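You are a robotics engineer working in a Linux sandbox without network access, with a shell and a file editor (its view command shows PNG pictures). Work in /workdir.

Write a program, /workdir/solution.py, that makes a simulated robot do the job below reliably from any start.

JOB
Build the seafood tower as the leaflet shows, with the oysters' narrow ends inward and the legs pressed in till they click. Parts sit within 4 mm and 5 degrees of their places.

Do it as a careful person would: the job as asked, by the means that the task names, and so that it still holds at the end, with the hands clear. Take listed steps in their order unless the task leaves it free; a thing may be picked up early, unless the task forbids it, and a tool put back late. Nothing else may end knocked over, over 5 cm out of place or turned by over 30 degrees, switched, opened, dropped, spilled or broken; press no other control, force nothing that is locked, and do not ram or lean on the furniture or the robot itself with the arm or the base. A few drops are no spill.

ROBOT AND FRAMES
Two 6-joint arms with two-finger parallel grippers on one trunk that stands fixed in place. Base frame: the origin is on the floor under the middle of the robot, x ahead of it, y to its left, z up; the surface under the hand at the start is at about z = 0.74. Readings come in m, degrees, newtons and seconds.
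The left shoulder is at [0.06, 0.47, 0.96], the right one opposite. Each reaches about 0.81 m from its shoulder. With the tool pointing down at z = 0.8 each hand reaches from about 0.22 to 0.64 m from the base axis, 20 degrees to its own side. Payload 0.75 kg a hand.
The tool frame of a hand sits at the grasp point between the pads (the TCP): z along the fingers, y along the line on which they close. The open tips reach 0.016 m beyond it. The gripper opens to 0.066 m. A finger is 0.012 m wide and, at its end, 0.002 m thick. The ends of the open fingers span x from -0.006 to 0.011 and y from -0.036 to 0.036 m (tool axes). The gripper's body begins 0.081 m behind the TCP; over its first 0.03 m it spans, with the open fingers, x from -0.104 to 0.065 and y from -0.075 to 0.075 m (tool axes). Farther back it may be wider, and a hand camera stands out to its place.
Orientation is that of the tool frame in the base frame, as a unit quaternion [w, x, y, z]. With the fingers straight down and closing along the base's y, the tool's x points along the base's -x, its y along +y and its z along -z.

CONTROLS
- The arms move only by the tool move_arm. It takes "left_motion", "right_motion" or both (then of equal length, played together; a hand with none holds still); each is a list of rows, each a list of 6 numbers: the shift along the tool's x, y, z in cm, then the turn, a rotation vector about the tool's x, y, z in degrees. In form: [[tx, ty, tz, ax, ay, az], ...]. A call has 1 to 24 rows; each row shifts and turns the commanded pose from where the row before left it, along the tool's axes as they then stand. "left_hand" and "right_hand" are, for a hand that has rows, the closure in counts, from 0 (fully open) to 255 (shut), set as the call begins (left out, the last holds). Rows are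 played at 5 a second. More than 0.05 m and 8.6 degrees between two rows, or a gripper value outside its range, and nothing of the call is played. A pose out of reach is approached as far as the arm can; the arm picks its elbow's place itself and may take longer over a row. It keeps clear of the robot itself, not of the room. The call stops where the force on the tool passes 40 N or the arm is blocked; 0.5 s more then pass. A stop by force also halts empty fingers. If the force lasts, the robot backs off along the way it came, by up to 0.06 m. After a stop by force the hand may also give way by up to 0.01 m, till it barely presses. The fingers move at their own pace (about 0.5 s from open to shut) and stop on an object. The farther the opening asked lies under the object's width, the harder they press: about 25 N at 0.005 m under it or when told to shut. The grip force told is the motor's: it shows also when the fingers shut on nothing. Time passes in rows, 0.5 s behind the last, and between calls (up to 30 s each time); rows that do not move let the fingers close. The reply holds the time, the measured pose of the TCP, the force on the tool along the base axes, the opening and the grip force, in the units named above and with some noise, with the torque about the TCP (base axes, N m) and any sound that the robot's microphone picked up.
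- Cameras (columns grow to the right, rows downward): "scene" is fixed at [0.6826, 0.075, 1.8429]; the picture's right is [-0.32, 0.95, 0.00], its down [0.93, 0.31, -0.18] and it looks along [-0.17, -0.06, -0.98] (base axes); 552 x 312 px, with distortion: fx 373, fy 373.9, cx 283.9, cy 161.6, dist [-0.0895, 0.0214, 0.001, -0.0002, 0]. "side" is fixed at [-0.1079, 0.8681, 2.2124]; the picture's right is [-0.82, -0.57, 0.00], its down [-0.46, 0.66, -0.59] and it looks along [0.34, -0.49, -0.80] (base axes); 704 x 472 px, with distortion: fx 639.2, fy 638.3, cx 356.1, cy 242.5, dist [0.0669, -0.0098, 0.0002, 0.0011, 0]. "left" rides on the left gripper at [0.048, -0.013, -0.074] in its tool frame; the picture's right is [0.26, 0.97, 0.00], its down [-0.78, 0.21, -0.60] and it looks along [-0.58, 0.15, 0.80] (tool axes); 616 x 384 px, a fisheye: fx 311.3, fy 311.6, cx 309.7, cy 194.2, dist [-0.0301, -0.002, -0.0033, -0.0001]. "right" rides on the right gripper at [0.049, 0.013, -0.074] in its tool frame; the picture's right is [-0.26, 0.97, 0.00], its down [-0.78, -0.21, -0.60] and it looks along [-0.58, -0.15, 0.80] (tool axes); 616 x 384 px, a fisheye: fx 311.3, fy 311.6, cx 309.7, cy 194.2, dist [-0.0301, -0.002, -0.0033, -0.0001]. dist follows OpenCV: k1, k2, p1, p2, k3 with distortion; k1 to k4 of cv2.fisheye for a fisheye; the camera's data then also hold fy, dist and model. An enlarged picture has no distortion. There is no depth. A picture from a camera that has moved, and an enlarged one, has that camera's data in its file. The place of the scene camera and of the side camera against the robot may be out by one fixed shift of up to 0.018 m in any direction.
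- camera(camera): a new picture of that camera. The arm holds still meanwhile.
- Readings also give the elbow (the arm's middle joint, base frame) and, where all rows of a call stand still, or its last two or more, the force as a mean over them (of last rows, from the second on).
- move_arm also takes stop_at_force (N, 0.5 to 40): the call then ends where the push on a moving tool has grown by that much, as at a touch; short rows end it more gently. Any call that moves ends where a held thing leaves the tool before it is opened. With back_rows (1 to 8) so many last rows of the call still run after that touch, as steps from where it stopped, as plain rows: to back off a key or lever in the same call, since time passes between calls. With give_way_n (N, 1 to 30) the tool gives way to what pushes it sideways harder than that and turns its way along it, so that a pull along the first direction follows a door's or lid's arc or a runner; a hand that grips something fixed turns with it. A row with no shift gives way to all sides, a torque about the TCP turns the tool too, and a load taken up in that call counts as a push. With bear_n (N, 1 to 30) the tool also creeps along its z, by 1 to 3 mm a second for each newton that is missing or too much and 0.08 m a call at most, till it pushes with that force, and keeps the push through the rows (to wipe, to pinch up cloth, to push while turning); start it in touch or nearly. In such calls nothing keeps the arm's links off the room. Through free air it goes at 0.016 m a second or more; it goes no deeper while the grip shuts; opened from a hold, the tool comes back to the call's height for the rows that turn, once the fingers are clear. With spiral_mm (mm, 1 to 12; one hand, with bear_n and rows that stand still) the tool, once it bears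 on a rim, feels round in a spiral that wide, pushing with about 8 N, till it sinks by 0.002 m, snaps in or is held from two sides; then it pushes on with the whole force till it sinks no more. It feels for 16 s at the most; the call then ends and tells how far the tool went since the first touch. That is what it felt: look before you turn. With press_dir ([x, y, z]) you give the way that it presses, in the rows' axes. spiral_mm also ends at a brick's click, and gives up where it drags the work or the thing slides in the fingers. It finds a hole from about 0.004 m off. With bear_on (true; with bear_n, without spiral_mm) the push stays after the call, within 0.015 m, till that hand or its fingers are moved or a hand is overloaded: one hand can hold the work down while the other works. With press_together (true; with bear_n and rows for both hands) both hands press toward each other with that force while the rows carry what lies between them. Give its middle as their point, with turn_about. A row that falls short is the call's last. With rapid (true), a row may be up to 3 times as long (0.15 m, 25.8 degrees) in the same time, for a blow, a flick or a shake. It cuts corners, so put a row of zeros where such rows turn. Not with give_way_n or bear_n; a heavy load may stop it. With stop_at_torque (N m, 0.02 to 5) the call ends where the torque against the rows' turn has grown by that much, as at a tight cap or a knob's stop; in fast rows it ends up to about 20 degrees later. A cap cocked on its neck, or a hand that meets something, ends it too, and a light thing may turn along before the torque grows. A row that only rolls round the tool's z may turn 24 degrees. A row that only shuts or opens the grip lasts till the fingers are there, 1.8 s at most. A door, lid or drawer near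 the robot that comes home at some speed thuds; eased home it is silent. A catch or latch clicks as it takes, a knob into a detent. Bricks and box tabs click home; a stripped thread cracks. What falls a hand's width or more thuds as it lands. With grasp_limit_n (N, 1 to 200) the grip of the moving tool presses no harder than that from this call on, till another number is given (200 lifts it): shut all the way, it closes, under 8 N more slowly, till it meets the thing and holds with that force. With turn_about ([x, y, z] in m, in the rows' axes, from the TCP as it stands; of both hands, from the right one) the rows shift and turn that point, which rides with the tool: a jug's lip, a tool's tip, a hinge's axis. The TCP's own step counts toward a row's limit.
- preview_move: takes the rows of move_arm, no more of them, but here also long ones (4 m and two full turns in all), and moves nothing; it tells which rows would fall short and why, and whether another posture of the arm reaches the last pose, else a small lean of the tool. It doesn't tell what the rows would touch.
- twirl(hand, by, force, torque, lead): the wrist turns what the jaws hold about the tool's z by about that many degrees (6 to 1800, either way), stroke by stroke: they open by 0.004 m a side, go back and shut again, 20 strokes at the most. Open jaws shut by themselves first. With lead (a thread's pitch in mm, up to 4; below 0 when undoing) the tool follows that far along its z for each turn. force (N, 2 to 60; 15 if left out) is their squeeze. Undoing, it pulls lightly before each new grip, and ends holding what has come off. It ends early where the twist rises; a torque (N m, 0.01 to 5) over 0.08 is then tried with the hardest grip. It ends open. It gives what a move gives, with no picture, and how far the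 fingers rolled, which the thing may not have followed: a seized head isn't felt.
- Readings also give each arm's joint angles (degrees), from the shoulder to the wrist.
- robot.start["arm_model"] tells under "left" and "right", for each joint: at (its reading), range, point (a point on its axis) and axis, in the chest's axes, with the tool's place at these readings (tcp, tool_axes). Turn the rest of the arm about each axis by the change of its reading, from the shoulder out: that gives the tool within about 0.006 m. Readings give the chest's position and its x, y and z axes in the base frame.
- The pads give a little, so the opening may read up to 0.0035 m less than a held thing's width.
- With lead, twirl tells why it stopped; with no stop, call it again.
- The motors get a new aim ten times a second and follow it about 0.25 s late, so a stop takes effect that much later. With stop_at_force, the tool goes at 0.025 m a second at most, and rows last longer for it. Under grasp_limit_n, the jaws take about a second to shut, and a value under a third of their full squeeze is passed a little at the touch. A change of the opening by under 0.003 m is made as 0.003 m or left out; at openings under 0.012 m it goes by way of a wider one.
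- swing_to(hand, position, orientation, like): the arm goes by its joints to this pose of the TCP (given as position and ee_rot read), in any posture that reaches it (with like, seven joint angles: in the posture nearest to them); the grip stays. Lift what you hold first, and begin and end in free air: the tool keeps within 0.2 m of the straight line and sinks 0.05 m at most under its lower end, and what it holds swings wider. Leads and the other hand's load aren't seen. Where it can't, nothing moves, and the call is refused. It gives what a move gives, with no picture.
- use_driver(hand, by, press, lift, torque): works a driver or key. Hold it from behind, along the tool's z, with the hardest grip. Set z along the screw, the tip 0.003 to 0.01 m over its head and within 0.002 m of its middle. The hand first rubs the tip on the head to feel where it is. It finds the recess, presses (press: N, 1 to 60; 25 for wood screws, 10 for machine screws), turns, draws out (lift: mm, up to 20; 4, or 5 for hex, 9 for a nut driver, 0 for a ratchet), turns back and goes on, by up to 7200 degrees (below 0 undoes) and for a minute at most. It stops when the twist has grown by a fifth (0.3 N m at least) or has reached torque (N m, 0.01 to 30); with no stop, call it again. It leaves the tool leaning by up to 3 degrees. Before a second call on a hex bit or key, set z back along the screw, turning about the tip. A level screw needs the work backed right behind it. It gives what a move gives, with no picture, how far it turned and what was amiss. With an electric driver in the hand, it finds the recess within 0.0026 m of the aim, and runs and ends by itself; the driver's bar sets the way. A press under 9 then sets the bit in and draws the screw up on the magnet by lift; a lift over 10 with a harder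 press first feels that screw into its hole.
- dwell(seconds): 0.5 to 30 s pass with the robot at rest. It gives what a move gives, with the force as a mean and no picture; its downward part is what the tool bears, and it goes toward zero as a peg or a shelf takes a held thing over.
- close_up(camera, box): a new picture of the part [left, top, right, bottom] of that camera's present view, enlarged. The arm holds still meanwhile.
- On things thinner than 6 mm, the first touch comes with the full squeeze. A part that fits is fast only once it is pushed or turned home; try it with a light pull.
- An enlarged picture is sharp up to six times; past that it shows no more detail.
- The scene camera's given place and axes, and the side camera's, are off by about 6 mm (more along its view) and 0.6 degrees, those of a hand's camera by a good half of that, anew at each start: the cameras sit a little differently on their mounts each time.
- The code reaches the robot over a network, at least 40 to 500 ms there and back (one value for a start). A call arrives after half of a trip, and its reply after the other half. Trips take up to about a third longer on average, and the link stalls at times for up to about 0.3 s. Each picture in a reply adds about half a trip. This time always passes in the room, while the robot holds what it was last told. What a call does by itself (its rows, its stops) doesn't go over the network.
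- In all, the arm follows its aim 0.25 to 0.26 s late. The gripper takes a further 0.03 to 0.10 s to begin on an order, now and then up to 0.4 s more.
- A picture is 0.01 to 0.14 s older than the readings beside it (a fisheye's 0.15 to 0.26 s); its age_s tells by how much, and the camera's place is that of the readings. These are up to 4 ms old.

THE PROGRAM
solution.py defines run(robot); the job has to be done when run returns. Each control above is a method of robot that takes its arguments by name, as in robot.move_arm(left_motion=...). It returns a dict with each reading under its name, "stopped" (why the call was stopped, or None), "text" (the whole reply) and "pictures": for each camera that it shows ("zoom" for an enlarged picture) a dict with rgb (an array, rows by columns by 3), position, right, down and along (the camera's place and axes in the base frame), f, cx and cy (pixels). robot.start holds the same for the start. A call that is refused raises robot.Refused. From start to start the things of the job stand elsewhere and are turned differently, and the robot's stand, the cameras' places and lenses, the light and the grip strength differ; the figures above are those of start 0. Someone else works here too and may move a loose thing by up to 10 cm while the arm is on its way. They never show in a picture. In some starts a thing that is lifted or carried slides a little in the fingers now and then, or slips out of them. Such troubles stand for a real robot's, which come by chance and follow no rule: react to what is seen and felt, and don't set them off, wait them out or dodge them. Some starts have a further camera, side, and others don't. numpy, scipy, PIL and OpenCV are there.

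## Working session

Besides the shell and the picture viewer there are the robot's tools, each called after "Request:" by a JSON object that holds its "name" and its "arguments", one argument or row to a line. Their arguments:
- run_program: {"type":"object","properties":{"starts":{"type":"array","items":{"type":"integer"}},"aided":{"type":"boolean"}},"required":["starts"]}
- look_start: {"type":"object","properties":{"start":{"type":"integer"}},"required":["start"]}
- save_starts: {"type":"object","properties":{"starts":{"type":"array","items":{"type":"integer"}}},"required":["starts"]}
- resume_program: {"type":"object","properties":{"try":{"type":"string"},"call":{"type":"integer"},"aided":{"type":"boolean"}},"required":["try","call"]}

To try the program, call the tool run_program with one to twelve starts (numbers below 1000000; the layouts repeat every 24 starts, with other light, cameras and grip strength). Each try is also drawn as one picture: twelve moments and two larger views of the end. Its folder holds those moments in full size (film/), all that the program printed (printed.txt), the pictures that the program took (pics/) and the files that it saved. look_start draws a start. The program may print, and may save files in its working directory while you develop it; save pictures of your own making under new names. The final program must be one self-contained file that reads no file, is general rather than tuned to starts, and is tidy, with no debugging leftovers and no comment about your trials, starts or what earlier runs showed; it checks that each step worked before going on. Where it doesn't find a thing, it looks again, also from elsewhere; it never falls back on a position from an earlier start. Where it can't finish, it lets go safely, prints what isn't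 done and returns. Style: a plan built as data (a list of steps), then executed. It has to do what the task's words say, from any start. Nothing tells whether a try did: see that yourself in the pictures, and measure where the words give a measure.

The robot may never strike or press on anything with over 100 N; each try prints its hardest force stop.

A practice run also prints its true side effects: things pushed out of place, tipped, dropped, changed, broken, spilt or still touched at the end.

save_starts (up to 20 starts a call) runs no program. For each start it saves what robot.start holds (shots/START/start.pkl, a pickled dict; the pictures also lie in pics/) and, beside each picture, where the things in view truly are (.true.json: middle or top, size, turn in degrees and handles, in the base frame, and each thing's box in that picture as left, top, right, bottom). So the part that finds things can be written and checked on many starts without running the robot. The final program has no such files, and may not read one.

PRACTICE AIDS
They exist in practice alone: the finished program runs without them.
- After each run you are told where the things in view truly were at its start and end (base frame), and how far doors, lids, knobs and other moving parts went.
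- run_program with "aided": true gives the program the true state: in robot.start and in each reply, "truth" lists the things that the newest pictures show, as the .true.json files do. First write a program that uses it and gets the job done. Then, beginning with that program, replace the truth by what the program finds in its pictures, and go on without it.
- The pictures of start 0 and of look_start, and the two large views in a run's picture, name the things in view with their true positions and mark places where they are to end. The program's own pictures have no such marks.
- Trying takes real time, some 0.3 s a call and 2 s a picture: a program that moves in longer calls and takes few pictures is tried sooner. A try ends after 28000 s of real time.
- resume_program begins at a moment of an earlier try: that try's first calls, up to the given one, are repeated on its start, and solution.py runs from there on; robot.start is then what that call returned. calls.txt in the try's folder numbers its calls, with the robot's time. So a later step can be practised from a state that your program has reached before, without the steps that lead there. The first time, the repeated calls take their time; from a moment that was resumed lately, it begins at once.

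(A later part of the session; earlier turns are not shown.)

```bash
cd /workdir/dev; cat src/p5_room.py
```

```text
# ---------------------------------------------------------------- planning

TABLE = 0.74
CELL = 2 * MM
MAP_CORNER, MAP_SHAPE = np.array([-0.1, -0.95]), (950, 600)


def box_surface(low, high, spacing=14):
    lines = [np.linspace(a, b, int((b - a) / spacing) + 2) for a, b in zip(low, high)]
    points = np.stack(np.meshgrid(*lines), -1).reshape(-1, 3)
    return points[((points == low) | (points == high)).any(1)] * MM


# The rail, the large camera, the wrist and the small camera, each with some room to spare.
HAND_BODY = np.vstack([box_surface((-25, -79, -108), (26, 79, -72), 17), box_surface((-112, -29, -143), (-56, 29, -90), 19),
                       box_surface((-38, -38, -235), (38, 38, -112), 20)]
                      + [unit(box_surface((-1, -1, -1), (1, 1, 1), 2)) * 0.016 + (0.051, y, -0.08) for y in (-0.013, 0.013)])
FINGER_SURFACE = np.array([(FINGER[a] * (1 - s) + FINGER[b] * s) * (1 - t) + (FINGER[a + 4] * (1 - s) + FINGER[b + 4] * s) * t
                           for a, b in ((0, 1), (2, 3)) for s in np.linspace(0, 1, 4)
                           for t in (0, 0.07, 0.15, 0.25, 0.37, 0.5, 0.65, 0.82, 1)]) - 1 * MM * UP


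APPROACH = 55 * MM


@cache
def hand_points(gap, approach=0.0):
    """Points on the hand. With an approach, also on its body when that is drawn back so far."""
    return np.vstack([HAND_BODY, *fingers(gap, FINGER_SURFACE)] + [HAND_BODY[::2] - approach * UP] * bool(approach))


def cells_of(points):
    return np.clip(((points[..., :2] - MAP_CORNER) / CELL).round().astype(np.int32), 0, np.array(MAP_SHAPE[::-1]) - 1)


def disc(radius):
    return cv2.getStructuringElement(cv2.MORPH_ELLIPSE, (2 * round(radius / CELL) + 1,) * 2)


def closed(mask, radius):
    return cv2.morphologyEx(mask.astype(np.uint8), cv2.MORPH_CLOSE, disc(radius))


def spaced(points, count):
    """The first so many points that keep apart from each other."""
    chosen = []
    for point in points:
        if len(chosen) < count and all(np.linalg.norm(point - other) > 0.025 for other in chosen):
            chosen.append(point)
    return chosen


class Room:
    """How high things stand on the table: pared down a little, as they are, with some room round them and
    with much. The robot's trunk begins at front; the arms keep clear of it by themselves on their way."""

    def __init__(self, groups, front):
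        tight = np.full(MAP_SHAPE, TABLE, np.float32)
        for bodies in groups:
            heights = np.zeros(MAP_SHAPE, np.float32)
            for body in bodies:
                cv2.fillConvexPoly(heights, cv2.convexHull(cells_of(body)), body[:, 2].max())
            tight = np.maximum(tight, heights)
        self.tight = tight
        self.maps = [cv2.erode(tight, disc(2 * MM)) - 2 * MM, tight] + [cv2.dilate(tight, disc(r * MM)) for r in (4, 12)]
        for heights in self.maps[:2]:
            cv2.rectangle(heights, *cells_of(np.array([(-1, -0.2), (front, 0.2)])).tolist(), 2, -1)

    def clearances(self, tools, points):
        """For each map and each pose, how far the pose's points stay above things."""
        tools = np.asarray(tools, np.float32)
        x, y, z = np.moveaxis(tools[..., :3, :] @ np.c_[points, np.ones(len(points))].T.astype(np.float32), -2, 0)
        column, row = (((v - np.float32(corner - CELL / 2)) / np.float32(CELL)).astype(np.int32)
                       for v, corner in zip((x, y), MAP_CORNER))
        cells = row * MAP_SHAPE[1] + column
        return np.array([(z - heights.take(cells, mode="clip")).min(-1) for heights in self.maps])


PITCHES = np.r_[np.arange(0, 30, 5), np.arange(30, 56, 2.5)]
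PICK_PLAY, RELEASE_PLAY = 15 * MM, 7 * MM
HOP_COST, SQUEEZE_COST, DRAG_COST = 70, 200, 100
DRAG_GAP = 8 * MM
DRAG_PITCHES = np.repeat([0, 15, 30, 45, 55], 12)
DRAG_TURNS = [downward(heading, pitch * DEG) for heading, pitch in zip(np.tile(ROUND[::2], 5), DRAG_PITCHES)]
LEANS = [(0, 0), (0, 3), (0, -3), (0, 6), (0, -6), (3, 0), (-3, 0), (3, 3), (3, -3), (-3, 3), (-3, -3)]


@cache
def grasps_of(kind):
    """Tool poses in the frame of a part, how awkward each is, and the width that each closes on.
    A leg is only taken so that the camera sees its foot."""
    grasps, costs, widths = [], [], []
    for twist, grip, width, cost in kind.holds:
        for pitch in PITCHES if kind is LEG else np.r_[PITCHES, -PITCHES[1:13]]:
            for roll in (0, -5, 5, -10, 10) if kind.period == 2 * np.pi and not cost and abs(pitch) < 36 else (0,):
                rotation = downward(twist * DEG, pitch * DEG, roll * DEG)
                steep = max(abs(pitch) - 25, 0) * MM * (kind is OYSTER)
                rise = (abs(np.sin(roll * DEG)) * width / 3 + 0.016 * (np.cos(pitch * DEG) - 1)
                        + 0.006 * abs(np.sin(pitch * DEG)) + 0.3 * steep)
                inward = -0.6 * steep * unit(rotation[:, 2] * [1, 1, 0])
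                grasps.append(pose(grip + rise * UP + inward - 3 * MM * rotation[:, 0], rotation))
                costs.append(cost + 0.02 * pitch ** 2 + 0.3 * abs(pitch) + 12 * max(pitch - 45, 0)
                             + 0.45 * roll ** 2 + 1.5 * abs(roll))
                widths.append(width)
    return np.array(grasps), np.array(costs), np.array(widths)


def awkwardness(arm, room, tools, gap, grazing=np.inf, approach=0.0):
    """What it costs to have the hand at these poses: infinite where it can't be. A nearly straight elbow
    is imprecise. Grazing is the cost of just touching something."""
    costs = np.full(len(tools), np.inf)
    joints = arm.joints(tools) / DEG
    spare = np.minimum(joints - JOINT_LOW / DEG, JOINT_HIGH / DEG - joints).min(1)
    able = np.flatnonzero(spare > 1.5)
    touching = room.clearances(tools[able], hand_points(round(min(gap, OPENING), 3), approach)) < 0
    costs[able] = (np.maximum(12 - spare[able], 0) + 0.04 * np.maximum(50 - joints[able, 2], 0) ** 2
                   + np.where(touching.T, [np.inf, grazing, 25, 6], 0).sum(1))
    return costs


class Planner:
    """The cheapest way of a part to one of its goals. Where no one grasp serves at both ends, the way leads
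    over resting places, at which either hand takes the part anew. Grasps like those tried before cost more,
    and so do all that close along the same line as a botched one."""

    def __init__(self, arms, room, kind, goals, rests, tried, botched):
        self.arms, self.room, self.kind, self.goals, self.rests = arms, room, kind, np.array(goals), np.array(rests)
        self.grasps, strain, self.widths = grasps_of(kind)
        self.approach = 0.0 if kind is LEG else APPROACH
        self.strain = np.tile(strain, (len(arms), 1))
        for arm, grasp in tried:
            self.strain[arms.index(arm)] += 30 * (turn_between(self.grasps, grasp) < 9 * DEG)
        for _, grasp in botched:
            self.strain += 45 * (np.abs(self.grasps[:, :3, 1] @ grasp[:3, 1]) > 0.9)

    def costs_at(self, frames, play, grazing=np.inf):
        """For each pose of the part, the cost of each grasp of each arm."""
        costs = np.zeros((len(frames), len(self.arms), len(self.grasps))) + self.strain / 2
        for i, frame in enumerate(frames):
            for j, arm in enumerate(self.arms):
                for width in set(self.widths):
                    some = self.widths == width
                    costs[i, j, some] += awkwardness(arm, self.room, frame @ self.grasps[some], width + play,
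                                                     grazing, self.approach)
        return costs.reshape(len(frames), -1)

    @cached_property
    def direct(self):
        return self.costs_at(self.goals, RELEASE_PLAY).min(0)

    @cached_property
    def relayed(self):
        """The cost of going on from each grasp, and from each resting place."""
        resting, onward = self.costs_at(self.rests, PICK_PLAY), self.direct
        for _ in range(2):
            further = HOP_COST + (resting + onward).min(1)
            onward = np.minimum(self.direct, (resting + further[:, None]).min(0))
        return onward, np.minimum(further, 20 * HOP_COST)

    def ways_to_take(self, start):
        """The cost of each grasp on the part where it lies, and the way itself: arm, grasp, width and opening.
        Where room is short the fingers squeeze in with less play."""
        roomy, tight = self.costs_at([start], PICK_PLAY)[0], self.costs_at([start], RELEASE_PLAY, 60)[0] + SQUEEZE_COST
        plays = np.where(roomy < tight, PICK_PLAY, RELEASE_PLAY).reshape(len(self.arms), -1)
        return np.minimum(roomy, tight), [(arm, grasp, width, min(width + play, OPENING)) for arm, row in zip(self.arms, plays)
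                                          for grasp, width, play in zip(self.grasps, self.widths, row)]

    def ways_to_move(self, start):
        """The same, with what it costs to go on to a goal."""
        taking, ways = self.ways_to_take(start)
        if not len(self.goals):
            return taking, ways
        if (taking + self.direct).min() > HOP_COST and self.kind is not LEG:
            return taking + self.relayed[0], ways
        return taking + self.direct, ways

    def way_to_move(self, start):
        """The way to take the part up that brings it to a goal most easily."""
        costs, ways = self.ways_to_move(start)
        if np.isinf(costs.min()):
            raise Trouble(f"there is no way to move the {self.kind.name}")
        way = ways[costs.argmin()]; note("plan", self.kind.name, way[0].hand, round(np.arcsin(way[1][2, 0]) / DEG), round(np.arcsin(way[1][2, 1]) / DEG), way[2] / MM, way[3] / MM, self.ways_to_take(start)[0][costs.argmin()], costs.min())  # dev
        return ways[costs.argmin()]

    def way_to_drag(self, start, cost, is_level):
        """If a part is so hemmed in that it is worth this cost to drag it into the open first: the arm, the pose of its
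        fingertips on the part's back, and the shift. is_level tells whether no tray's edge lies between two poses."""
        least, best = self.ways_to_move(start)[0].min() - cost if len(self.kind.backs) else 0, None
        if least <= 0:
            return None
        tips = [FINGER[(FINGER @ turn[2]).argmin()] * [1, 0, 1] for turn in DRAG_TURNS]
        tools = np.array([pose(back - turn @ tip, turn) for back in carry(start, self.kind.backs)
                          for turn, tip in zip(DRAG_TURNS, tips)])
        strain = np.add.outer(10 * np.arange(len(self.kind.backs)), DRAG_PITCHES / 2).ravel()
        before = [strain + awkwardness(arm, self.room, tools, DRAG_GAP, 45, APPROACH) for arm in self.arms]
        for shift in np.vstack([oval(0, 0, 0, length, count=12) for length in (28, 50)]):
            end = shifted(start, shift)
            if self.room.clearances([shifted(start, shift / 2), end], self.kind.solids[0] + 3 * MM * UP)[0].min() < 0:
                continue
            after = self.ways_to_move(end)[0].min() + np.linalg.norm(shift) / (2 * MM) + 60 * (not is_level(start, end))
            for arm, costs in zip(self.arms, before) if after < least else []:
                costs = after + costs + awkwardness(arm, self.room, pose(shift) @ tools, DRAG_GAP)
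                if costs.min() < least:
                    least, best = costs.min(), (arm, tools[costs.argmin()], shift)
        if best: note("plan drag", self.kind.name, best[0].hand, best[2] / MM, least, self.ways_to_move(start)[0].min())  # dev
        return best

    def stop_for(self, arm, held, final=True):
        """Where to put down a part that sits so in the hand, and whether that is a goal. The part may lean
        a little there, unless it has a mate."""
        leans = LEANS[:1] if self.kind.depth else LEANS
        grasp = inverse(held)
        turns = np.array([pose(rotation=spin(grasp[:3, :2] @ lean * DEG)) @ grasp for lean in leans])

        def best(stops, onward):
            tools = (stops[:, None] @ turns).reshape(-1, 4, 4)
            costs = awkwardness(arm, self.room, pose(2 * MM * UP) @ tools, arm.gap + RELEASE_PLAY, 45, self.approach)
            turn = turn_between(tools, arm.frame)
            costs += 3 * turn + 8 * (turn > 9 * DEG) + (onward[:, None] + 3 * np.abs(leans).sum(1)).ravel()
            return costs.min(), tools[costs.argmin()] @ held

        cost, target = best(self.goals, np.zeros(len(self.goals))) if final else (np.inf, None)
        if np.isinf(cost) or (cost > HOP_COST + 20 and not self.kind.depth):
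            other_cost, other = best(self.rests, self.relayed[1] * final)
            if other_cost < cost:
                note("hop", False, other_cost, other[:3, 3])  # dev
                return other, False
        if np.isinf(cost):
            raise Trouble(f"there is nowhere to put the {self.kind.name}")
        note("hop", True, cost)  # dev
        return target, True

    def righting(self, costs, ways, places):
        """The best of these ways to hold a part that lies wrong, and the pose in which to let go of it so that it
        topples the right way up, best over one of the places. A small tilt and a short fall are best; at worst
        it only comes to lie more handily."""
        rotations = np.array([downward(0, pitch) for pitch in np.arange(-80, 101, 5) * DEG])
        lowest = 9 * MM - (rotations[:, 2] @ hand_points(OPENING).T).min(1)
        options = []
        for index in np.flatnonzero(np.isfinite(costs)):
            held = inverse(ways[index][1])
            ups = rotations @ held[:3, :3] @ unit(self.kind.up)
            unders = -(rotations[:, 2] @ carry(held, self.kind.solids[0]).T).min(1)
            heights, tilts = np.maximum(unders + 3 * MM, lowest), np.arccos(np.clip(ups[:, 2], -1, 1)) / DEG
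            totals = costs[index] / 2 + 0.02 * np.maximum(tilts - 15, 0) ** 2 + 0.1 * tilts + (heights - unders) / MM
            options += zip(totals, [index] * len(ups), range(len(ups)), heights.round(3), 10 * MM * ups[:, 0].round())

        @cache
        def release(arm, pitch, height, aside):
            tools = np.array([*places, *self.rests]) @ pose([aside, 0, height], rotations[pitch])
            strains = awkwardness(arm, self.room, tools, OPENING) + 120 * (np.arange(len(tools)) >= len(places))
            return strains.min(), tools[strains.argmin()]

        least, best = np.inf, None
        for cost, index, *how in sorted(options):
            if cost < least:
                strain, tool = release(ways[index][0], *how)
                if cost + strain < least:
                    least, best = cost + strain, (ways[index], tool)
        if best is None:
            raise Trouble(f"there is no way to turn the {self.kind.name}")
        note("plan", "right", self.kind.name, best[0][0].hand, round(np.arcsin(best[0][1][2, 0]) / DEG), best[0][2] / MM, np.arctan2(-best[1][2, 0], -best[1][2, 2]) / DEG, "tilt", np.arccos(min(1, (best[1][:3, :3] @ best[0][1][:3, :3].T @ self.kind.up)[2])) / DEG, best[1][:3, 3] / MM, least)  # dev
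        return best
```

```bash
cd /workdir; grep -h -c TROUBLE runs/037*/notes.txt | tr '\n' ' '; echo; for s in 109 127; do echo == $s; grep TROUBLE runs/037_start$s/notes.txt | cut -c1-140; done; cat dev/t_u.py | head -50
```

```text
3 3 0 2 7 1 1 2 3 0 2 4 
== 109
719 TROUBLE the mussel was not where it had been
730 TROUBLE the mussel was not where it had been
754 TROUBLE the mussel was not where it had been
== 127
62 TROUBLE the fingers did not get round the oyster alone
65 TROUBLE the oyster was not where it had been
148 TROUBLE the right arm would meet the robot's body
459 TROUBLE the leg did not go into its socket
import glob,re,collections,numpy as np,sys
nums=lambda s:[float(x) for x in re.findall(r'-?\d+\.?\d*',s)]
R=collections.defaultdict(list); G=collections.defaultdict(list)
for f in [f for a in sys.argv[1:] for f in sorted(glob.glob(f'/workdir/runs/{a}*/notes.txt'))]:
    prev=None
    for blk in open(f).read().split('STATE'):
        m=re.search(r'\d+ plan (oyster|prawn|mussel|lemon half|sauce pot) (left|right) (-?\d+) (-?\d+) ([\d.]+) ([\d.]+)',blk)
        if not m: continue
        k=m.group(1); hops=re.findall(r'hop (\w+)',blk); pl=re.findall(r'\d+ place (.*)',blk)
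        g=re.search(r' gap ([\d.]+)',blk); pk=re.findall(r'\d+ pick (.*)',blk)
        if g and prev==k and float(m.group(5))<46: G[k].append((float(g.group(1)),nums(pk[-1])[3]))
        prev=None
        if hops and hops[-1]=='True' and pl:
            r=re.search(r'result (.*)',blk[blk.rindex(' place '):])
            if r:
                v=nums(r.group(1)); p=nums(pl[-1]); R[k].append((p[3],p[4],np.hypot(v[0],v[1]),abs(v[5]),v[0],v[1],abs(int(m.group(3))),np.hypot(p[1],p[2]),float(m.group(5))))
                if np.hypot(v[0],v[1])>2.66 or (abs(v[5])>3.3 and k[0] in 'opm'): prev=k
for k,v in R.items():
    v=np.array(v); print(k,len(v),'zmiss pct',np.percentile(v[:,0],[5,25,50,75,95]).round(1),'err pct',np.percentile(v[:,2],[50,75,90,97]).round(1),'ang',np.percentile(v[:,3],[50,75,90,97]).round(1),'mean xy',v[:,4:6].mean(0).round(1))
    for lo,hi in((-9,0),(0,1.5),(1.5,3),(3,99)):
        s=(v[:,0]>=lo)&(v[:,0]<hi)
        if s.sum() and k[0] in 'pm': print('   z',lo,hi,s.sum(),'F',v[s,1].mean().round(1),'err',v[s,2].mean().round(1),'ang',v[s,3].mean().round(1),'bad',((v[s,2]>2.66)|(v[s,3]>3.3)).mean().round(2))
    print('   repick gaps',sorted(round(g[0]) for g in G[k]))
```

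```bash
cd /workdir/dev; cat src/p4_arm.py; ls /workdir/runs/037_start127 | head -20
```

```text
# ---------------------------------------------------------------- arms

OPENING = 0.066
TOUCH = 5
GIVE_PER_TORQUE = np.array([0.25, 0.25, 0.25, 0.5, 0.5, 0.5]) * DEG
FINGER = np.array([(-3.5, -0.5, 17), (9.5, -0.5, 17), (-3.5, 2.5, 17), (9.5, 2.5, 17),
                   (-24, -0.5, -52), (30, -0.5, -52), (-24, 25, -52), (30, 25, -52)]) * MM


def friction_lags(angles):
    """How far friction keeps each joint's reading off its command, while it turns down and while it turns up.
    The shoulder's grows with the weight that it bears."""
    lever = UPPER_ARM * np.sin(angles[1] + ELBOW_OFFSET) + 0.6 * FOREARM * np.sin(angles[1] + angles[2])
    return np.array([[0.23, 3.9 * lever - 0.25, 0.35, 0.15, 0.2, 0.27],
                     [-0.23, 1.3 * lever - 0.85, -0.35, -0.15, -0.1, -0.27]]) * DEG


def fingers(gap, corners=FINGER):
    return [(corners + [0, gap / 2, 0]) * [1, side, 1] for side in (1, -1)]


def finger_outline(gap):
    edges = [((3.9, 0, 15.8), (-0.4, 0, 15.8), (0, 0, 1), 6), ((-2.1, 0, 13.8), (-8, 0, -24.2), (-1, 0, 0), 14),
             ((9.1, 0.8, 13.7), (15.65, 10.25, -14.2), (0.7, 0.7, 0), 14)]
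    return [Line("dark", *(np.array([start, end]) * MM + [0, gap / 2, 0]) * [1, side, 1],
                 np.multiply(out, [1, side, 1]), count) for start, end, out, count in edges for side in (1, -1)]


class Arm:
    """One arm, moved in true poses: it undoes the errors of its readings and its joints' friction."""

    def __init__(self, robot, hand):
        self.robot, self.hand = robot, hand
        self.offsets, self.shift = np.zeros(6), np.zeros(3)
        self.sounds = ""
        self.hear(robot.start)
        self.command = self.angles - friction_lags(self.angles).mean(0)
        raw = View(robot.start["pictures"][hand], np.ones(3))
        self.mount = self.told_mount = inverse(self.reading) @ raw.frame
        self.balance = white_balance(raw.image, self.finger_gains(raw))
        self.parked = False

    def finger_gains(self, view):
        """Gains that make the fingers in a view as grey as they are."""
        pixels = view.image[self.without_fingers(view).clear == 0]
        pixels = pixels[pixels.min(1) > 12]
        colour = pixels[pixels.sum(1) < np.percentile(pixels.sum(1), 70)].mean(0)
        return colour.mean() / colour

    def without_fingers(self, view):
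        return view.without([carry(self.frame, finger) for finger in fingers(self.gap)])

    def hear(self, reply):
        w, x, y, z = reply[f"{self.hand}_ee_rot"]
        self.reading = pose(reply[f"{self.hand}_position"], Rotation.from_quat([x, y, z, w]).as_matrix())
        self.gap, self.force = reply[f"{self.hand}_finger_gap"], np.array(reply[f"{self.hand}_force"])
        self.sounds += str(reply.get("heard", ""))

    @property
    def angles(self):
        return joints_for(self.hand, self.reading)

    @property
    def frame(self):
        return self.tool_at(self.angles)

    def tool_at(self, angles):
        return shifted(forward(self.hand, angles + self.offsets), self.shift)

    def joints(self, tools):
        tools = np.array(tools)
        tools[..., :3, 3] -= self.shift
        return joints_for(self.hand, tools) - self.offsets

    def reaches(self, tools):
        joints = self.joints(tools)
        return ((joints > JOINT_LOW) & (joints < JOINT_HIGH)).all(-1)

    def within_reach(self, tool):
        """The pose, drawn level toward the shoulder if it lies too far out."""
        wrist = wrist_of(tool) - self.shift - SHOULDER[self.hand]
        excess = np.hypot(*wrist[:2]) - np.sqrt(max(LONGEST_REACH ** 2 - wrist[2] ** 2, 0.01))
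        return shifted(tool, -max(excess, 0) * unit(wrist * [1, 1, 0]))

    def within_limits(self, tool):
        """The pose, also tipped as far as the joints need."""
        return self.tool_at(np.clip(self.joints(self.within_reach(tool)), JOINT_LOW + DEG, JOINT_HIGH - DEG))

    def route(self, *tools, start=None, step=0.04):
        """Poses from where the hand is through the given ones: straight, or by the joints if the wrist can't."""
        poses = [self.frame if start is None else start]
        for tool in tools:
            way = glide(poses[-1], tool, step)
            joints = self.joints(poses[-1:] + way)
            wrist = joints[1:-1, 3:]
            if (wrist < JOINT_LOW[3:]).any() or (wrist > JOINT_HIGH[3:]).any() or np.abs(np.diff(joints, axis=0)).max() > 2:
                change = joints[-1] - joints[0]
                count = int(np.hypot(np.linalg.norm(change[:3]) * 0.5 / step, np.linalg.norm(change[3:]) / (7 * DEG))) + 1
                way = [self.tool_at(joints[0] + share * change) for share in eased(count)]
            poses += way
        return poses[1:]

    def slopes(self, angles):
        """How the grasp point moves with each joint."""
        tips = [self.tool_at(angles + 1e-5 * axis)[:3, 3] for axis in np.eye(7, 6)]
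        return (np.array(tips[:6]) - tips[6]).T / 1e-5

    def send(self, rows, gap=None, **options):
        """Plays rows. Tells whether the robot's own body was in the way."""
        if gap is not None:
            options[f"{self.hand}_hand"] = int(np.clip(round(255 * (1 - gap / OPENING)), 0, 255))
        reply = self.robot.move_arm(**{f"{self.hand}_motion": np.array(rows, float).tolist()}, **options)
        self.hear(reply)
        self.parked = False
        if reply["stopped"]:
            self.command = self.angles
            raise Trouble(f"the {self.hand} arm {reply['stopped']}")
        return "meet the robot's body" in reply["text"]

    def rows_to(self, command):
        step = inverse(forward(self.hand, self.command)) @ forward(self.hand, command)
        parts = int(max(np.linalg.norm(step[:3, 3]) / 0.049, np.linalg.norm(turn_of(step[:3, :3])) / 0.148)) + 1
        turn, self.command = turn_of(step[:3, :3]) / parts, command
        return [np.r_[spin(-turn * i) @ step[:3, 3] / parts * 100, turn / DEG] for i in range(parts)]

    def follow(self, aims, trust=1.0, push=0.0):
        """Goes through joint angles. Each joint's command leads by its friction, and by its share of a push
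        straight down. Without a push the lead is taken back at the end, or the arm would creep on.
        Trust is the part of the miss at the end that is made up for in the next move, unless it bears on something."""
        now, rows = self.angles, []
        load = GIVE_PER_TORQUE * (self.slopes(now).T @ (-push * UP))
        for aim in aims:
            down, up = friction_lags(aim)
            neutral = aim + load - (down + up) / 2
            rows += self.rows_to(neutral - (up - down) / 2 * np.tanh((aim - now) / (0.015 * DEG)))
            now = aim
        rows += [np.zeros(6)] if push else [np.zeros(6)] * 3 + self.rows_to(neutral)
        if any(self.send(chunk) for chunk in np.array_split(rows, (len(rows) + 23) // 24)):
            self.command = self.angles - friction_lags(self.angles).mean(0)
            if np.linalg.norm((self.frame - self.tool_at(now))[:3, 3]) > 4 * MM:
                raise Cramped(f"the {self.hand} arm would meet the robot's body")
        elif self.force[2] < TOUCH:
            self.command = self.command + trust * (self.angles - now)

    def go(self, *tools, step=0.04, trust=1.0):
        self.follow(self.joints(self.route(*map(self.within_reach, tools), step=step)), trust)

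    def creep(self, tool):
        """A short step. Every move lands a little off by chance, so only half of its miss is trusted."""
        self.go(tool, trust=0.5)
        return self.frame[:3, 3] - tool[:3, 3]

    def settle(self, tool, within, tries, weights=(1, 1, 1)):
        """Creeps to a pose till the readings agree with it or the hand bears on something."""
        for _ in range(tries):
            miss = np.linalg.norm(self.creep(tool) * weights)
            if not within < miss < 12 * MM or self.force[2] > TOUCH:
                break
        return miss  # dev

    def grip(self, gap, force=200):
        self.send(np.zeros((1, 6)), gap, grasp_limit_n=force)

    def release(self, gap):
        """Opens the fingers. Wedged in the ice they would carry a dish off, so there they ease off and rise first."""
        for _ in range(4):
            self.grip(gap)
            if self.gap > min(gap, OPENING) - 2 * MM:
                return
            note("wedged", self.gap / MM, gap / MM)  # dev
            self.grip(self.gap - 3 * MM, 5)
            self.go(raised(self.frame, 4 * MM), trust=0)

    def clasp(self, force=200):
        """Shuts the fingers and waits till they stand still."""
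        self.grip(0, force)
        for _ in range(3):
            before = self.gap
            self.send(np.zeros((1, 6)))
            if before - self.gap < 0.6 * MM:
                break

    def look(self):
        """A picture of the hand's camera, at its true place and without the fingers."""
        reply = self.robot.camera(camera=self.hand)
        self.sounds += str(reply.get("heard", ""))
        view = View(reply["pictures"][self.hand], self.balance)
        self.reading = view.frame @ inverse(self.told_mount)
        view.frame = self.frame @ self.mount
        view.number = self.robot.pictures  # dev
        return self.without_fingers(view)

    def find_fingers(self, views):
        """Learns where the camera sits on the hand, from pictures of the open fingers."""
        views = [view.seen_at(self.told_mount) for view in views]
        for view in views:
            view.clear = np.ones_like(view.clear)
        fit = Fit(views, finger_outline(self.gap), np.eye(4), (4, 4, 4, 0.05, 0.05, 0.05), 9 * MM)
        note("fingers", self.hand, fit.frame[:3, 3] / MM, fit.share)  # dev
        if fit.good(0.35):
            self.mount = inverse(fit.frame) @ self.told_mount
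        return fit.good(0.35)

    def calibrate(self, sightings, target):
        """Learns the readings' errors from (reading, pose of the target in the camera's frame) pairs."""
        marks = oval(0, 0, 20, 100, count=4)
        likely = np.r_[np.array([2, 0.7, 0.7, 4, 4, 4]) * DEG, np.array([20, 20, 6]) * MM, [0.3 * DEG] * 3]
        joints = [joints_for(self.hand, reading) for reading, _ in sightings]

        def misses(x):
            mount = pose(rotation=spin(x[9:])) @ self.mount
            gaps = [carry(shifted(forward(self.hand, angles + x[:6]), x[6:9]) @ mount @ seen, marks) - carry(target, marks)
                    for angles, (_, seen) in zip(joints, sightings)]
            return np.r_[np.ravel(gaps) / (0.7 * MM), x / likely]

        result = least_squares(misses, np.zeros(12), x_scale=likely)
        self.offsets, self.shift = result.x[:6], result.x[6:9]
        note("calibration", self.hand, self.offsets / DEG, self.shift / MM, result.x[9:] / DEG, np.abs(result.fun[:-12]).reshape(-1, 12).max(1) * .7)  # dev
        return pose(rotation=spin(result.x[9:])) @ self.mount
calls.txt
film
film.png
log.pkl
notes.txt
pics
printed.txt
solution.py
```

```bash
cd /workdir/dev; cat src/p6_job.py
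```

```text
# ---------------------------------------------------------------- the scene

class Thing:
    """A part, with its pose on whatever carries it: another part, a hand, or (None) the table."""

    def __init__(self, kind, frame, carrier=None):
        self.kind, self.step = kind, None
        self.taken_from, self.gripped, self.located, self.attempts = frame, 0.0, False, 0
        self.put(frame, carrier)

    def put(self, frame, carrier):
        self.carrier, self.local = carrier, inverse(carrier.frame) @ frame if carrier else frame

    @property
    def frame(self):
        return self.carrier.frame @ self.local if self.carrier else self.local

    @property
    def held(self):
        return isinstance(self.carrier, Arm)

    @property
    def upset(self):
        return self.kind is not self.kind.proper

    @property
    def balky(self):
        return self.attempts > 4

    @property
    def slipped(self):
        return self.carrier.gap < 0.55 * self.gripped

    def bodies(self):
        return [carry(self.frame, body) for body in self.kind.solids]


# Likely errors of a pose: mm along and degrees about its axes.
ROUGH = (20, 20, 20, 5, 5, 5)
FOUND = (6, 6, 2.5, 1.5, 1.5, 10)
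LYING = (6, 6, 2.5, 1, 1, 10)
TIPPED = (6, 6, 3, 8, 8, 10)
ROLLED = (4, 4, 3, 20, 2, 3)
STANDING = (3, 3, 2, 0.5, 0.5, 1)
UPRIGHT = (8, 8, 0.7, 0.01, 0.01, 0.01)
WOBBLY = (0.5, 0.5, 1.5, 3, 3, 0.01)
HELD = (3, 3, 3, 5, 5, 5)
HELD_ROD = (1.5, 1.5, 2, 4, 4, 0.01)
BED_HEIGHT = {PLATTER: 20 * MM, DISH: 10.5 * MM}
BED_RADIUS = {PLATTER: 141 * MM, DISH: 84 * MM}
TRAY, TALLEST = TABLE + 3 * MM, 0.15
STAND_FRONT, STAND_TOP, TRUNK_FRONT = 0.197, 0.785, 0.142
LEANS_OF_FALLEN = [pose(rotation=spin(axis)) for axis in unit(oval(0, 0, 0, 1, count=8)) * 28 * DEG]
AROUND = oval(0, 0, 0, 10, count=6)
# Points to look at, ahead of the platter and to the hand's side, and the spin of the hand for each.
SWEEP = [[(-0.06, 0.32, 0), (0.1, 0.32, 0)], [(0, 0.42, 70), (0.2, 0.3, -45)], [(-0.1, 0.24, -60), (0.1, 0.24, -90)],
         [(0.18, 0.42, 20), (-0.1, 0.42, 30)], [(0, 0.05, 0), (0, 0.3, 120)], [(0.05, 0.55, 0)]]


class Scene:
    """Knows what stands where, takes the hands about among it, and looks."""

    def __init__(self, robot, counts):
        self.robot, self.counts = robot, counts
        self.arms = [Arm(robot, hand) for hand in ("right", "left")]
        self.things, self.platter, self.surveyed = [], None, False
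        self.bare, self.stocked = np.zeros((2, *MAP_SHAPE), np.uint8)
        self.caution, self.examined = 0.0, []

    def of_kind(self, kind):
        return [thing for thing in self.things if thing.kind.proper is kind]

    def load_of(self, arm):
        return next((thing for thing in self.things if thing.carrier is arm), None)

    def lacking(self):
        return [kind for kind, count in self.counts.items() if len(self.of_kind(kind)) < count]

    def nearest_arm(self, frame):
        return min(self.arms, key=lambda arm: np.linalg.norm(frame[:3, 3] - SHOULDER[arm.hand]) + bool(self.load_of(arm)))

    def room(self, without=None):
        """The room, between the robot's stand and the leaning leaflet. Till the survey ends, all may be tall."""
        x, y = self.platter.frame[:2, 3]
        groups = [thing.bodies() for thing in self.things if thing is not without and not thing.held]
        slab = np.array([(0, -1, 0), (2, -1, 0), (2, 0, 0), (0, 0, 0)])
        groups.append([slab + [x + 0.23 + 0.018 * i, y + 0.2, TABLE + 0.05 * (i + 1)] for i in range(6)])
        over_stand = pose((0.25, 0, 0.78), downward(0))
        margin = self.caution + max(0.25 - forward(arm.hand, arm.joints(over_stand))[0, 3] for arm in self.arms)
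        groups.append([slab * [-1, 2, 1] + [STAND_FRONT + margin, 1, STAND_TOP + self.caution]])
        if not self.surveyed:
            groups.append([slab * 3 + [-1, 1, TABLE + TALLEST]])
        return Room(groups, TRUNK_FRONT + margin)

    def floors(self):
        """What a part may lie on, the highest first, with the height of each."""
        dishes = sorted(self.of_kind(DISH) + [self.platter], key=lambda dish: -dish.frame[2, 3])
        return [(dish, dish.frame[2, 3] + BED_HEIGHT[dish.kind]) for dish in dishes if not dish.held] + [(None, TRAY)]

    def floor_under(self, frame):
        return next(floor for floor, height in self.floors() if floor is None or (
            apart(floor.frame, frame) < BED_RADIUS[floor.kind] and frame[2, 3] > height - 12 * MM))

    def open_spots(self, area, room, thing):
        """Points of an area of the table at which a thing has room, and how much there is to spare at each."""
        spare = cv2.distanceTransform(area * (room.tight < TABLE + MM), cv2.DIST_L2, 5)[::3, ::3] * CELL - thing.kind.radius
        rows, columns = np.nonzero(spare > 5 * MM)
        return np.c_[np.c_[columns, rows] * 3 * CELL + MAP_CORNER, np.full(len(rows), TABLE)], spare[rows, columns]

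    def is_level(self, *frames):
        """Whether these poses lie all on the bare table or all on a tray."""
        cells = cells_of(np.array(frames)[:, :3, 3])
        return not np.ptp(closed(self.bare, 30 * MM)[cells[:, 1], cells[:, 0]])

    def rests(self, room, thing):
        """Where a thing can wait for another grasp: at its own place, or on bare table that suits both arms."""
        spots, spare = self.open_spots(closed(self.bare, 4 * MM), room, thing)
        reach = np.max([np.linalg.norm(spots - shoulder, axis=1) for shoulder in SHOULDER.values()], 0)
        own = thing.taken_from if thing.held else thing.frame
        chosen = [own[:3, 3]] * bool(thing.kind.depth or not len(spots) or self.floor_under(own) is None)
        if not thing.kind.depth:
            chosen = spaced([*chosen, *spots[np.argsort(reach + 6 * np.maximum(18 * MM - spare, 0))]], 7)
        return [pose(spot, rot_z(yaw)) for spot in chosen for yaw in (ROUND[::4] if thing.kind in (POT, LEMON) else ROUND)]

    def turning_places(self, room, thing):
        """Where a thing may topple freely: on the emptied parts of the trays, while there are such."""
        spots, spare = self.open_spots(self.stocked, room, thing)
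        spots = spots[np.argsort(-spare)][:(spare > 25 * MM).sum()] + (TRAY - TABLE) * UP
        chosen = [spot for side in (1, -1) for spot in spaced(spots[side * spots[:, 1] > 0], 4)]
        return [pose(spot, rot_z(yaw)) for spot in chosen for yaw in ROUND]

    # ------------------------------------------------------------ moving

    def travel(self, arm, tool, gap=None):
        """Takes a hand to a pose, once the other hand is out of the way."""
        for other in self.arms:
            if other is not arm:
                self.park(other)
        self.cross(arm, arm.within_reach(tool), gap)

    def park(self, arm):
        if not arm.parked:
            self.cross(arm, pose((0.33, 0.44 * SIDE[arm.hand], 0.99 + 0.03 * bool(self.load_of(arm))), downward(0)))
            arm.parked = True

    def cross(self, arm, tool, gap=None):
        """Goes up, across and down, as low as is safe even if a morsel swivels in the fingers."""
        room, start, load = self.room(), arm.frame, self.load_of(arm)
        points = hand_points(round(max(arm.gap, gap or 0), 3))
        if load:
            swivels = [0] if load.kind.depth else [0, -50 * DEG, 50 * DEG]
            points = np.vstack([points] + [carry(load.local, body) @ rot_y(swivel)
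                                           for body in load.kind.solids for swivel in swivels])
        for clearance in (25 * MM, 8 * MM):
            for height in np.arange(min(start[2, 3], tool[2, 3]), 1.2, 0.01):
                over = [arm.within_limits(raised(end, max(height - end[2, 3], 0))) for end in (start, tool)]
                across = np.array([over[0]] + arm.route(*over, start=over[0], step=0.015))
                if arm.reaches(across[1:]).all() and room.clearances(across, points)[3].min() > clearance:
                    corners = [over[0]] * bool(height > start[2, 3]) + [over[1]] * bool(height > tool[2, 3])
                    arm.go(*corners, tool)
                    if gap and abs(gap - arm.gap) > 2 * MM:
                        arm.grip(gap)
                    return
        raise Trouble(f"no free way for the {arm.hand} hand")

    # ------------------------------------------------------------ looking

    def look_at(self, arm, point, distance, spin=0, lean=0, tip=20, unhidden=False):
        """Looks at a point from the free pose that comes nearest to the given spin and lean of the hand, if asked
        with nothing in the line of sight. The hand is tipped so that the camera looks more nearly straight down."""
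        aim = unit(np.array([-0.4, 0.1 * SIDE[arm.hand], 0.9]))
        heading, room = bearing(arm.hand, point), self.room()
        line = arm.mount[:3, 3] + np.arange(0, distance - 0.035, 0.008)[:, None] * aim
        options = [(s, t) for s in range(-165, 166, 15) for t in range(-30, 51, 5)]
        options.sort(key=lambda option: abs(option[0] - spin) + 2.5 * abs(option[1] - lean))
        for extra, strict in [(0, True)] * unhidden + [(extra, False) for extra in (0, 0.05, 0.1, 0.2)]:
            for s, t in options:
                rotation = downward(heading, t * DEG) @ rot_z(s * DEG) @ rot_y(tip * DEG)
                tool = pose(point - rotation @ (aim * (distance + extra) + arm.mount[:3, 3]), rotation)
                if (arm.reaches(tool) and room.clearances(tool, hand_points(OPENING)).min() > 15 * MM
                        and not (strict and min(room.clearances(shifted(tool, side), line)[3] for side in AROUND) < 0)):
                    self.travel(arm, tool)
                    return arm.look()
        raise Trouble("no place to look from")

    def measure(self, view, thing, slack, reach=6 * MM, guess=None, hidden=(), outline=None):
        """Fits a thing to a view, leaving out what may stand in front of it."""
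        guess, outline = thing.frame if guess is None else guess, outline or thing.kind.outline
        level = guess[2, 3] + outline[0].points[0, 2] + 12 * MM
        hidden = [*hidden] + [body for other in self.things if other is not thing
                              for body in other.bodies() if body[:, 2].max() > level]
        hidden += [carry(guess, DISH.solids[1])] * (thing.kind is DISH)
        if thing.kind is LEG and slack in (FOUND, LYING, TIPPED):
            slack = UPRIGHT
        fit = Fit([view.without(hidden)], outline, guess, slack, reach, inverse(thing.local)[:3, 3] * thing.held)
        note_fit(view, hidden, thing.kind, guess, slack, reach, fit)  # dev
        return fit

    def find_platter(self, views):
        """The platter's pose in the view that shows it best, or None."""
        fits = [Fit([view], PLATTER.outline, guess, ROUGH, 12 * MM) for view in views
                for _, guess in search(view, PLATTER.face, np.array([0.45, 0, TABLE]), 0.45,
                                       np.arange(-60, 60, 4) * DEG, PLATTER.grain, 2)]
        best = max(fits, key=lambda fit: fit.matched * fit.share)
        return best.frame if best.good(0.4, 80) else None

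    def likenesses(self, view, kind, centre, half, count):
        """Where things round centre look like a kind: score, pose, floor, and the view without other kinds."""
        others = [body for thing in self.things if thing.kind is not kind or thing.step
                  for body in thing.bodies() if np.ptp(body[:, 0]) < 0.1]
        yaws = np.arange(-kind.period / 2, kind.period / 2, 6 * DEG) if kind.period else [0.0]
        for floor, height in self.floors()[0 if self.surveyed and not kind.depth else -1:]:
            middle = np.array([*(centre if floor is None else floor.frame[:3, 3])[:2], height])
            if np.abs(middle - centre)[:2].max() < half + 0.1:
                free = view.without([body for body in others if body[:, 2].max() > height])
                for score, guess in search(free, kind.face, middle, half if floor is None else 0.15, yaws, kind.grain, count):
                    if score > 0.25 and (kind is DISH or self.floor_under(raised(guess, 0.02 * (floor is None))) is floor):
                        yield score, guess, floor, free

    def spot(self, view, kind, centre, half):
        """Notes the loose things of a kind that show round centre, the clearest first, and forgets those
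        that are plainly gone."""
        candidates = []
        for _, guess, floor, free in self.likenesses(view, kind, centre, half, 14):
            fit = Fit([free], kind.outline, guess, UPRIGHT if kind is LEG else FOUND, 2.5 * kind.grain + 2 * MM)
            candidates.append((fit.matched * fit.share, flat(*fit.frame[:2, 3], guess[2, 3], yaw_of(fit.frame)), floor, free))
        seen = []
        for _, frame, floor, free in sorted(candidates, key=lambda candidate: -candidate[0]):
            known = [thing for thing in self.of_kind(kind) if apart(thing.frame, frame) < 25 * MM]
            thing = known[0] if known else Thing(kind, frame, floor)
            if thing.step or thing.upset or thing in seen:
                continue
            fit = self.measure(free, thing, FOUND, 3 * MM, frame, [body for other in seen for body in other.bodies()])
            if view.is_over(frame) and fit.shown > (0.55 if floor else 0.75) and fit.good(kind.sure - 0.15 * bool(floor)):
                thing.put(levelled(fit.frame), floor)
                seen.append(thing)
                self.things += [thing] * (not known)
        for thing in self.of_kind(kind):
            if self.surveyed and not (thing in seen or thing.step or thing.upset or thing.held) and view.is_over(thing.frame):
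                fit = self.measure(view, thing, FOUND)
                if fit.shown > 0.9 and fit.share < 0.3:
                    note("gone", kind.name, thing.frame[:3, 3] / MM)  # dev
                    self.things.remove(thing)

    def resembling(self, view, kind, centre, half, least, shunned=()):
        """What lies in the open and looks like a part that is not known yet, however it may lie, the likeliest first."""
        room, edge = self.room(), MAP_CORNER[0] + CELL * np.argmax(self.bare.sum(0) > self.bare.sum(0).max() / 2)
        shunned = [*shunned] + [thing.frame for thing in self.of_kind(kind)]
        found = [(score, Thing(form, guess, floor), free) for form in kind.forms
                 for score, guess, floor, free in self.likenesses(view, form, centre, half, 4)
                 if score > least and guess[0, 3] > edge + 3 * MM and room.clearances(guess, [0.04 * UP])[0] > 0
                 and all(apart(guess, frame) > 15 * MM for frame in shunned)]
        return sorted(found, key=lambda likeness: -likeness[0])

    def match(self, view, thing):
        """Gives a thing the pose near its own that fits a view best. Tells how well that fits."""
        slack, tilts = (TIPPED, LEANS_OF_FALLEN) if thing.kind.crisp else (FOUND, [])
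        fit = max((self.measure(view, thing, slack, reach * MM, thing.frame @ flat(0, 0, 0, turn * DEG))
                   for turn in (0, -8, 8, 180) for reach in (2, 4)), key=lambda fit: fit.matched)
        if not fit.good(0.7):
            fit = max([fit] + [self.measure(view, thing, slack, 6 * MM, raised(thing.frame, 5 * MM) @ tilt) for tilt in tilts],
                      key=lambda fit: fit.matched)
        thing.put(fit.frame if thing.kind.crisp else levelled(fit.frame), thing.carrier)
        note("  near", thing.kind.name, fit.share, fit.shown, tilt_of(thing.frame) / DEG)  # dev
        return fit.share * (fit.shown > 0.6)

    def hunt(self, arm, view, kind, centre, half):
        """Takes a near look at what most resembles a lacking part in a view, if in doubt from other sides too,
        and notes it if it is that part."""
        for _, suspect, _ in self.resembling(view, kind, centre, half, 0.6, self.examined)[:1]:
            note("hunt", suspect.kind.name, suspect.frame[:3, 3] / MM)  # dev
            self.examined.append(suspect.frame)
            verdicts = [(0, None)]
            for spin in (0, 80, -80):
                near = self.look_at(arm, raised(suspect.frame, 0.01)[:3, 3], 0.16, spin, unhidden=True)
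                verdicts += [(score * self.match(free, thing) - 0.05 * bool(thing.carrier), thing)
                             for score, thing, free in self.resembling(near, kind, suspect.frame[:3, 3], 0.05, 0.45)[:10]]
                likeness, thing = max(verdicts, key=lambda verdict: verdict[0])
                note("verdict", thing and thing.kind.name, int(100 * likeness))  # dev
                if not 0.2 < likeness < 0.56:
                    break
            self.things += [thing] * bool(likeness > 0.42)

    def note_bare_table(self, view):
        """Marks where the table round the platter shows its own colour."""
        image, clear, points = view.on_plane(self.platter.frame[:3, 3], 0.32, CELL)
        blue = clear & is_colour(image, "counter")
        if blue.sum() > 500:
            red, yellow = tint(image)
            blue &= np.hypot(red - np.median(red[blue]), yellow - np.median(yellow[blue])) < 0.15
            cells = cells_of(points[blue])
            self.bare[cells[:, 1], cells[:, 0]] = True

    def calibrate(self, arm):
        """Learns an arm's errors from pictures of the platter out of different postures."""
        centre = self.platter.frame[:3, 3]
        toward = (SHOULDER[arm.hand] - centre) * [1, 1, 0]
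        point = centre + unit(toward) * max(np.linalg.norm(toward) - 0.58, 0.02)
        views, sightings = [], []
        for spin, lean, distance in [(0, 0, 0.32), (-80, 0, 0.26), (-15, 30, 0.3), (80, 0, 0.26), (20, -20, 0.26),
                                     (-45, 10, 0.3), (45, 10, 0.3), (0, 10, 0.36)]:
            view = self.look_at(arm, point, distance, spin, lean, tip=0)
            fit = Fit([view], PLATTER.outline, self.platter.frame, ROUGH, 10 * MM)
            if not fit.good(0.7, 100):
                guess = self.find_platter([view])
                if guess is None:
                    continue
                thirds = wrap(yaw_of(self.platter.frame) - yaw_of(guess)) / PLATTER.period
                if abs(thirds - round(thirds)) > 0.125:
                    continue
                fit = Fit([view], PLATTER.outline, guess @ flat(0, 0, 0, PLATTER.period * round(thirds)), ROUGH, 4 * MM)
            note_fit(view, [], PLATTER, self.platter.frame, ROUGH, 10 * MM, fit)  # dev
            if fit.good(0.55, 100):
                views.append(view)
                sightings.append((arm.reading, inverse(view.frame) @ fit.frame))
                self.note_bare_table(view.seen_at(self.platter.frame @ inverse(sightings[-1][1])))
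                arm.calibrate(sightings, self.platter.frame)
                if len(views) >= 5 and arm.find_fingers(views):
                    arm.mount = arm.calibrate(sightings, self.platter.frame)
                    return
        raise Trouble(f"the {arm.hand} hand's camera does not show the platter well")

    def survey(self, kinds):
        """Looks over the table till all parts of these kinds are found."""
        for arm, (x, y, spin) in [(arm, stop) for stops in SWEEP for arm in self.arms[::-1] for stop in stops]:
            wanted = [kind for kind in self.lacking() if kind in kinds]
            if not wanted:
                return
            point = self.platter.frame[:3, 3] + [x, y * SIDE[arm.hand], 0]
            view = self.look_at(arm, point, 0.33, spin * SIDE[arm.hand])
            for kind in wanted:
                self.spot(view, kind, point, 0.25)
                if self.surveyed and kind in self.lacking():
                    self.hunt(arm, view, kind, point, 0.25)
            note("survey", arm.hand, x, y, [kind.name for kind in self.lacking()])  # dev

    def get_ready(self):
        balances = {arm.hand: arm.balance for arm in self.arms}
        frame = self.find_platter([View(picture, balances.get(camera, white_balance(picture["rgb"])))
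                                   for camera, picture in self.robot.start["pictures"].items()])
        if frame is None:
            raise Trouble("the platter is not to be seen")
        self.platter = Thing(PLATTER, flat(*frame[:2, 3], TABLE, yaw_of(frame)))
        self.things.append(self.platter)
        for arm in self.arms:
            self.calibrate(arm)
        self.survey(self.lacking())
        self.surveyed = True
        loose = [thing.bodies() for thing in self.things if thing is not self.platter]
        self.stocked = closed(Room(loose, 0).tight > TABLE + MM, 45 * MM)

    def recheck(self, arm, thing, view=None):
        """Finds a thing anew from near by: in the given view if enough of it shows there, else from above.
        Gives the view. A slight tilt is taken for an error of sight."""
        reach = (12 if thing.kind is LEG else 4 if thing.upset else 8) * MM
        fit = view and self.measure(view, thing, LYING, reach)
        if not view or (fit.shown < 0.6 and not (fit.shown > 0.4 and fit.good(0.8))):
            top = carry(thing.frame, thing.kind.face[0].points.mean(0))
            view = self.look_at(arm, top, 0.14 if thing.kind is LEG else 0.16, unhidden=thing.kind is not LEG)
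            fit = self.measure(view, thing, LYING, reach)
        if not fit.good(0.42 if thing.upset else 0.55, 12):
            self.lose(arm, thing, view)
            raise Trouble(f"the {thing.kind.name} was not where it had been")
        tipped = self.measure(view, thing, TIPPED, 3 * MM, fit.frame)
        tilted = tilt_of(tipped.frame) > 4.5 * DEG and thing.kind.crisp
        thing.put(tipped.frame if tilted else levelled(fit.frame), thing.carrier)
        return view

    def note_roll(self, arm, thing):
        """Looks whether a thing is tilted about its long axis, which only shows from the side."""
        top = thing.kind.face[0].points[0, 2] * UP
        across = wrap(bearing(arm.hand, thing.frame[:3, 3]) - yaw_of(thing.frame) - 90 * DEG, np.pi)
        view = self.look_at(arm, carry(thing.frame, top), 0.15, across / DEG, tip=-10, unhidden=True)
        fit = self.measure(view, thing, ROLLED)
        roll = np.arcsin(fit.frame[2, 1])
        note("roll", roll / DEG, fit.share, fit.shown, unit(carry(inverse(thing.frame), view.frame[:3, 3])))  # dev
        if fit.good(0.7, 30) and abs(roll) > 9 * DEG:
            thing.put(levelled(thing.frame) @ pose(top, rot_x(roll)) @ pose(-top), thing.carrier)

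    def lose(self, arm, thing, view=None, doubted=()):
        """Forgets a thing and looks for it: round the place where it was, then everywhere. Whatever only
        resembles it at a doubted place is passed over."""
        floor, kind, views = self.floor_under(thing.frame), thing.kind.proper, []
        point = np.array([*thing.frame[:2, 3], floor.frame[2, 3] if floor else TABLE])
        self.things.remove(thing)
        self.examined = [*doubted]
        if view:
            self.spot(view, kind, point, 0.15)
        for spin in (0, 75, -75):
            if kind in self.lacking():
                views.append(self.look_at(arm, point, 0.27, spin, unhidden=True))
                self.spot(views[-1], kind, point, 0.2)
        for view in views * 2:
            if kind in self.lacking():
                self.hunt(arm, view, kind, point, 0.2)
        self.survey([kind])

    def locate(self, arm, base, spin=0):
        """Finds the platter or the dish anew from above, even if it has been moved. Gives the view."""
        for turn in (0, 70, -70):
            view = self.look_at(arm, base.frame[:3, 3], 0.3 if base is self.platter else 0.2, spin + turn)
            fit = self.measure(view, base, FOUND, 8 * MM)
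            least = 60 if base is self.platter else 25
            if not fit.good(0.6, least):
                rim = base.kind.outline[len(base.kind.face):][:1]
                middle = search(view, rim, base.frame[:3, 3], 0.14, [0.0], base.kind.grain, 1)[0][1]
                fit = max((self.measure(view, base, FOUND, 8 * MM, middle @ flat(0, 0, 0, yaw_of(base.frame) + yaw))
                           for yaw in np.arange(-56, 57, 7) * DEG), key=lambda fit: fit.matched)
            if fit.good(0.5, least):
                base.put(levelled(fit.frame), base.carrier)
                return view.seen_at(base.frame @ inverse(fit.frame) @ view.frame)
        raise Trouble(f"the {base.kind.name} is not to be found")

    def sight(self, view, base):
        """Where the platter or the dish is for the hand that took this view. If too little of it shows,
        or it has just been located, that is where it was."""
        fit = self.measure(view, base, STANDING, 6 * MM)
        if fit.good(0.33, 15):
            return fit.frame
        if fit.open < 40 or base.located:
            return base.frame
        self.locate(self.nearest_arm(base.frame), base)
        base.located = True
        raise Trouble(f"the {base.kind.name} did not show where it should")

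    def feel(self, view, thing):
        """Learns how a thing sits in the hand. Tells whether it showed."""
        if thing.slipped:
            raise Trouble(f"the {thing.kind.name} has slipped out of the fingers")
        slack, outline = (HELD_ROD, LEG_FOOT) if thing.kind is LEG else (HELD, None)
        fit = self.measure(view, thing, slack, 8 * MM, outline=outline)
        if fit.open < 18:
            return False
        if not fit.good(0.55, 10):
            twists = np.arange(-45, 46, 15) if thing.kind.period == 2 * np.pi else [0]
            pivots = np.arange(-60, 61, 8) if thing.kind is LEG else np.arange(-50, 51, 12.5)
            guesses = [raised(thing.carrier.frame @ pose(rotation=rot_y(pivot * DEG)) @ thing.local, -slid)
                       @ flat(0, 0, 0, twist * DEG) for slid in (0, 7 * MM) for pivot in pivots for twist in twists]
            other = max((self.measure(view, thing, slack, 6 * MM, guess, outline=outline) for guess in guesses),
                        key=lambda fit: fit.matched)
            fit = other if other.matched > 1.25 * fit.matched and other.good(0.55, 18) else fit
        if fit.good(0.4, 10):
            note("held", (inverse(thing.frame) @ fit.frame)[:3, 3] / MM, turn_of((inverse(thing.frame) @ fit.frame)[:3, :3]) / DEG)  # dev
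            thing.put(fit.frame, thing.carrier)
        return fit.good(0.4, 10)
```

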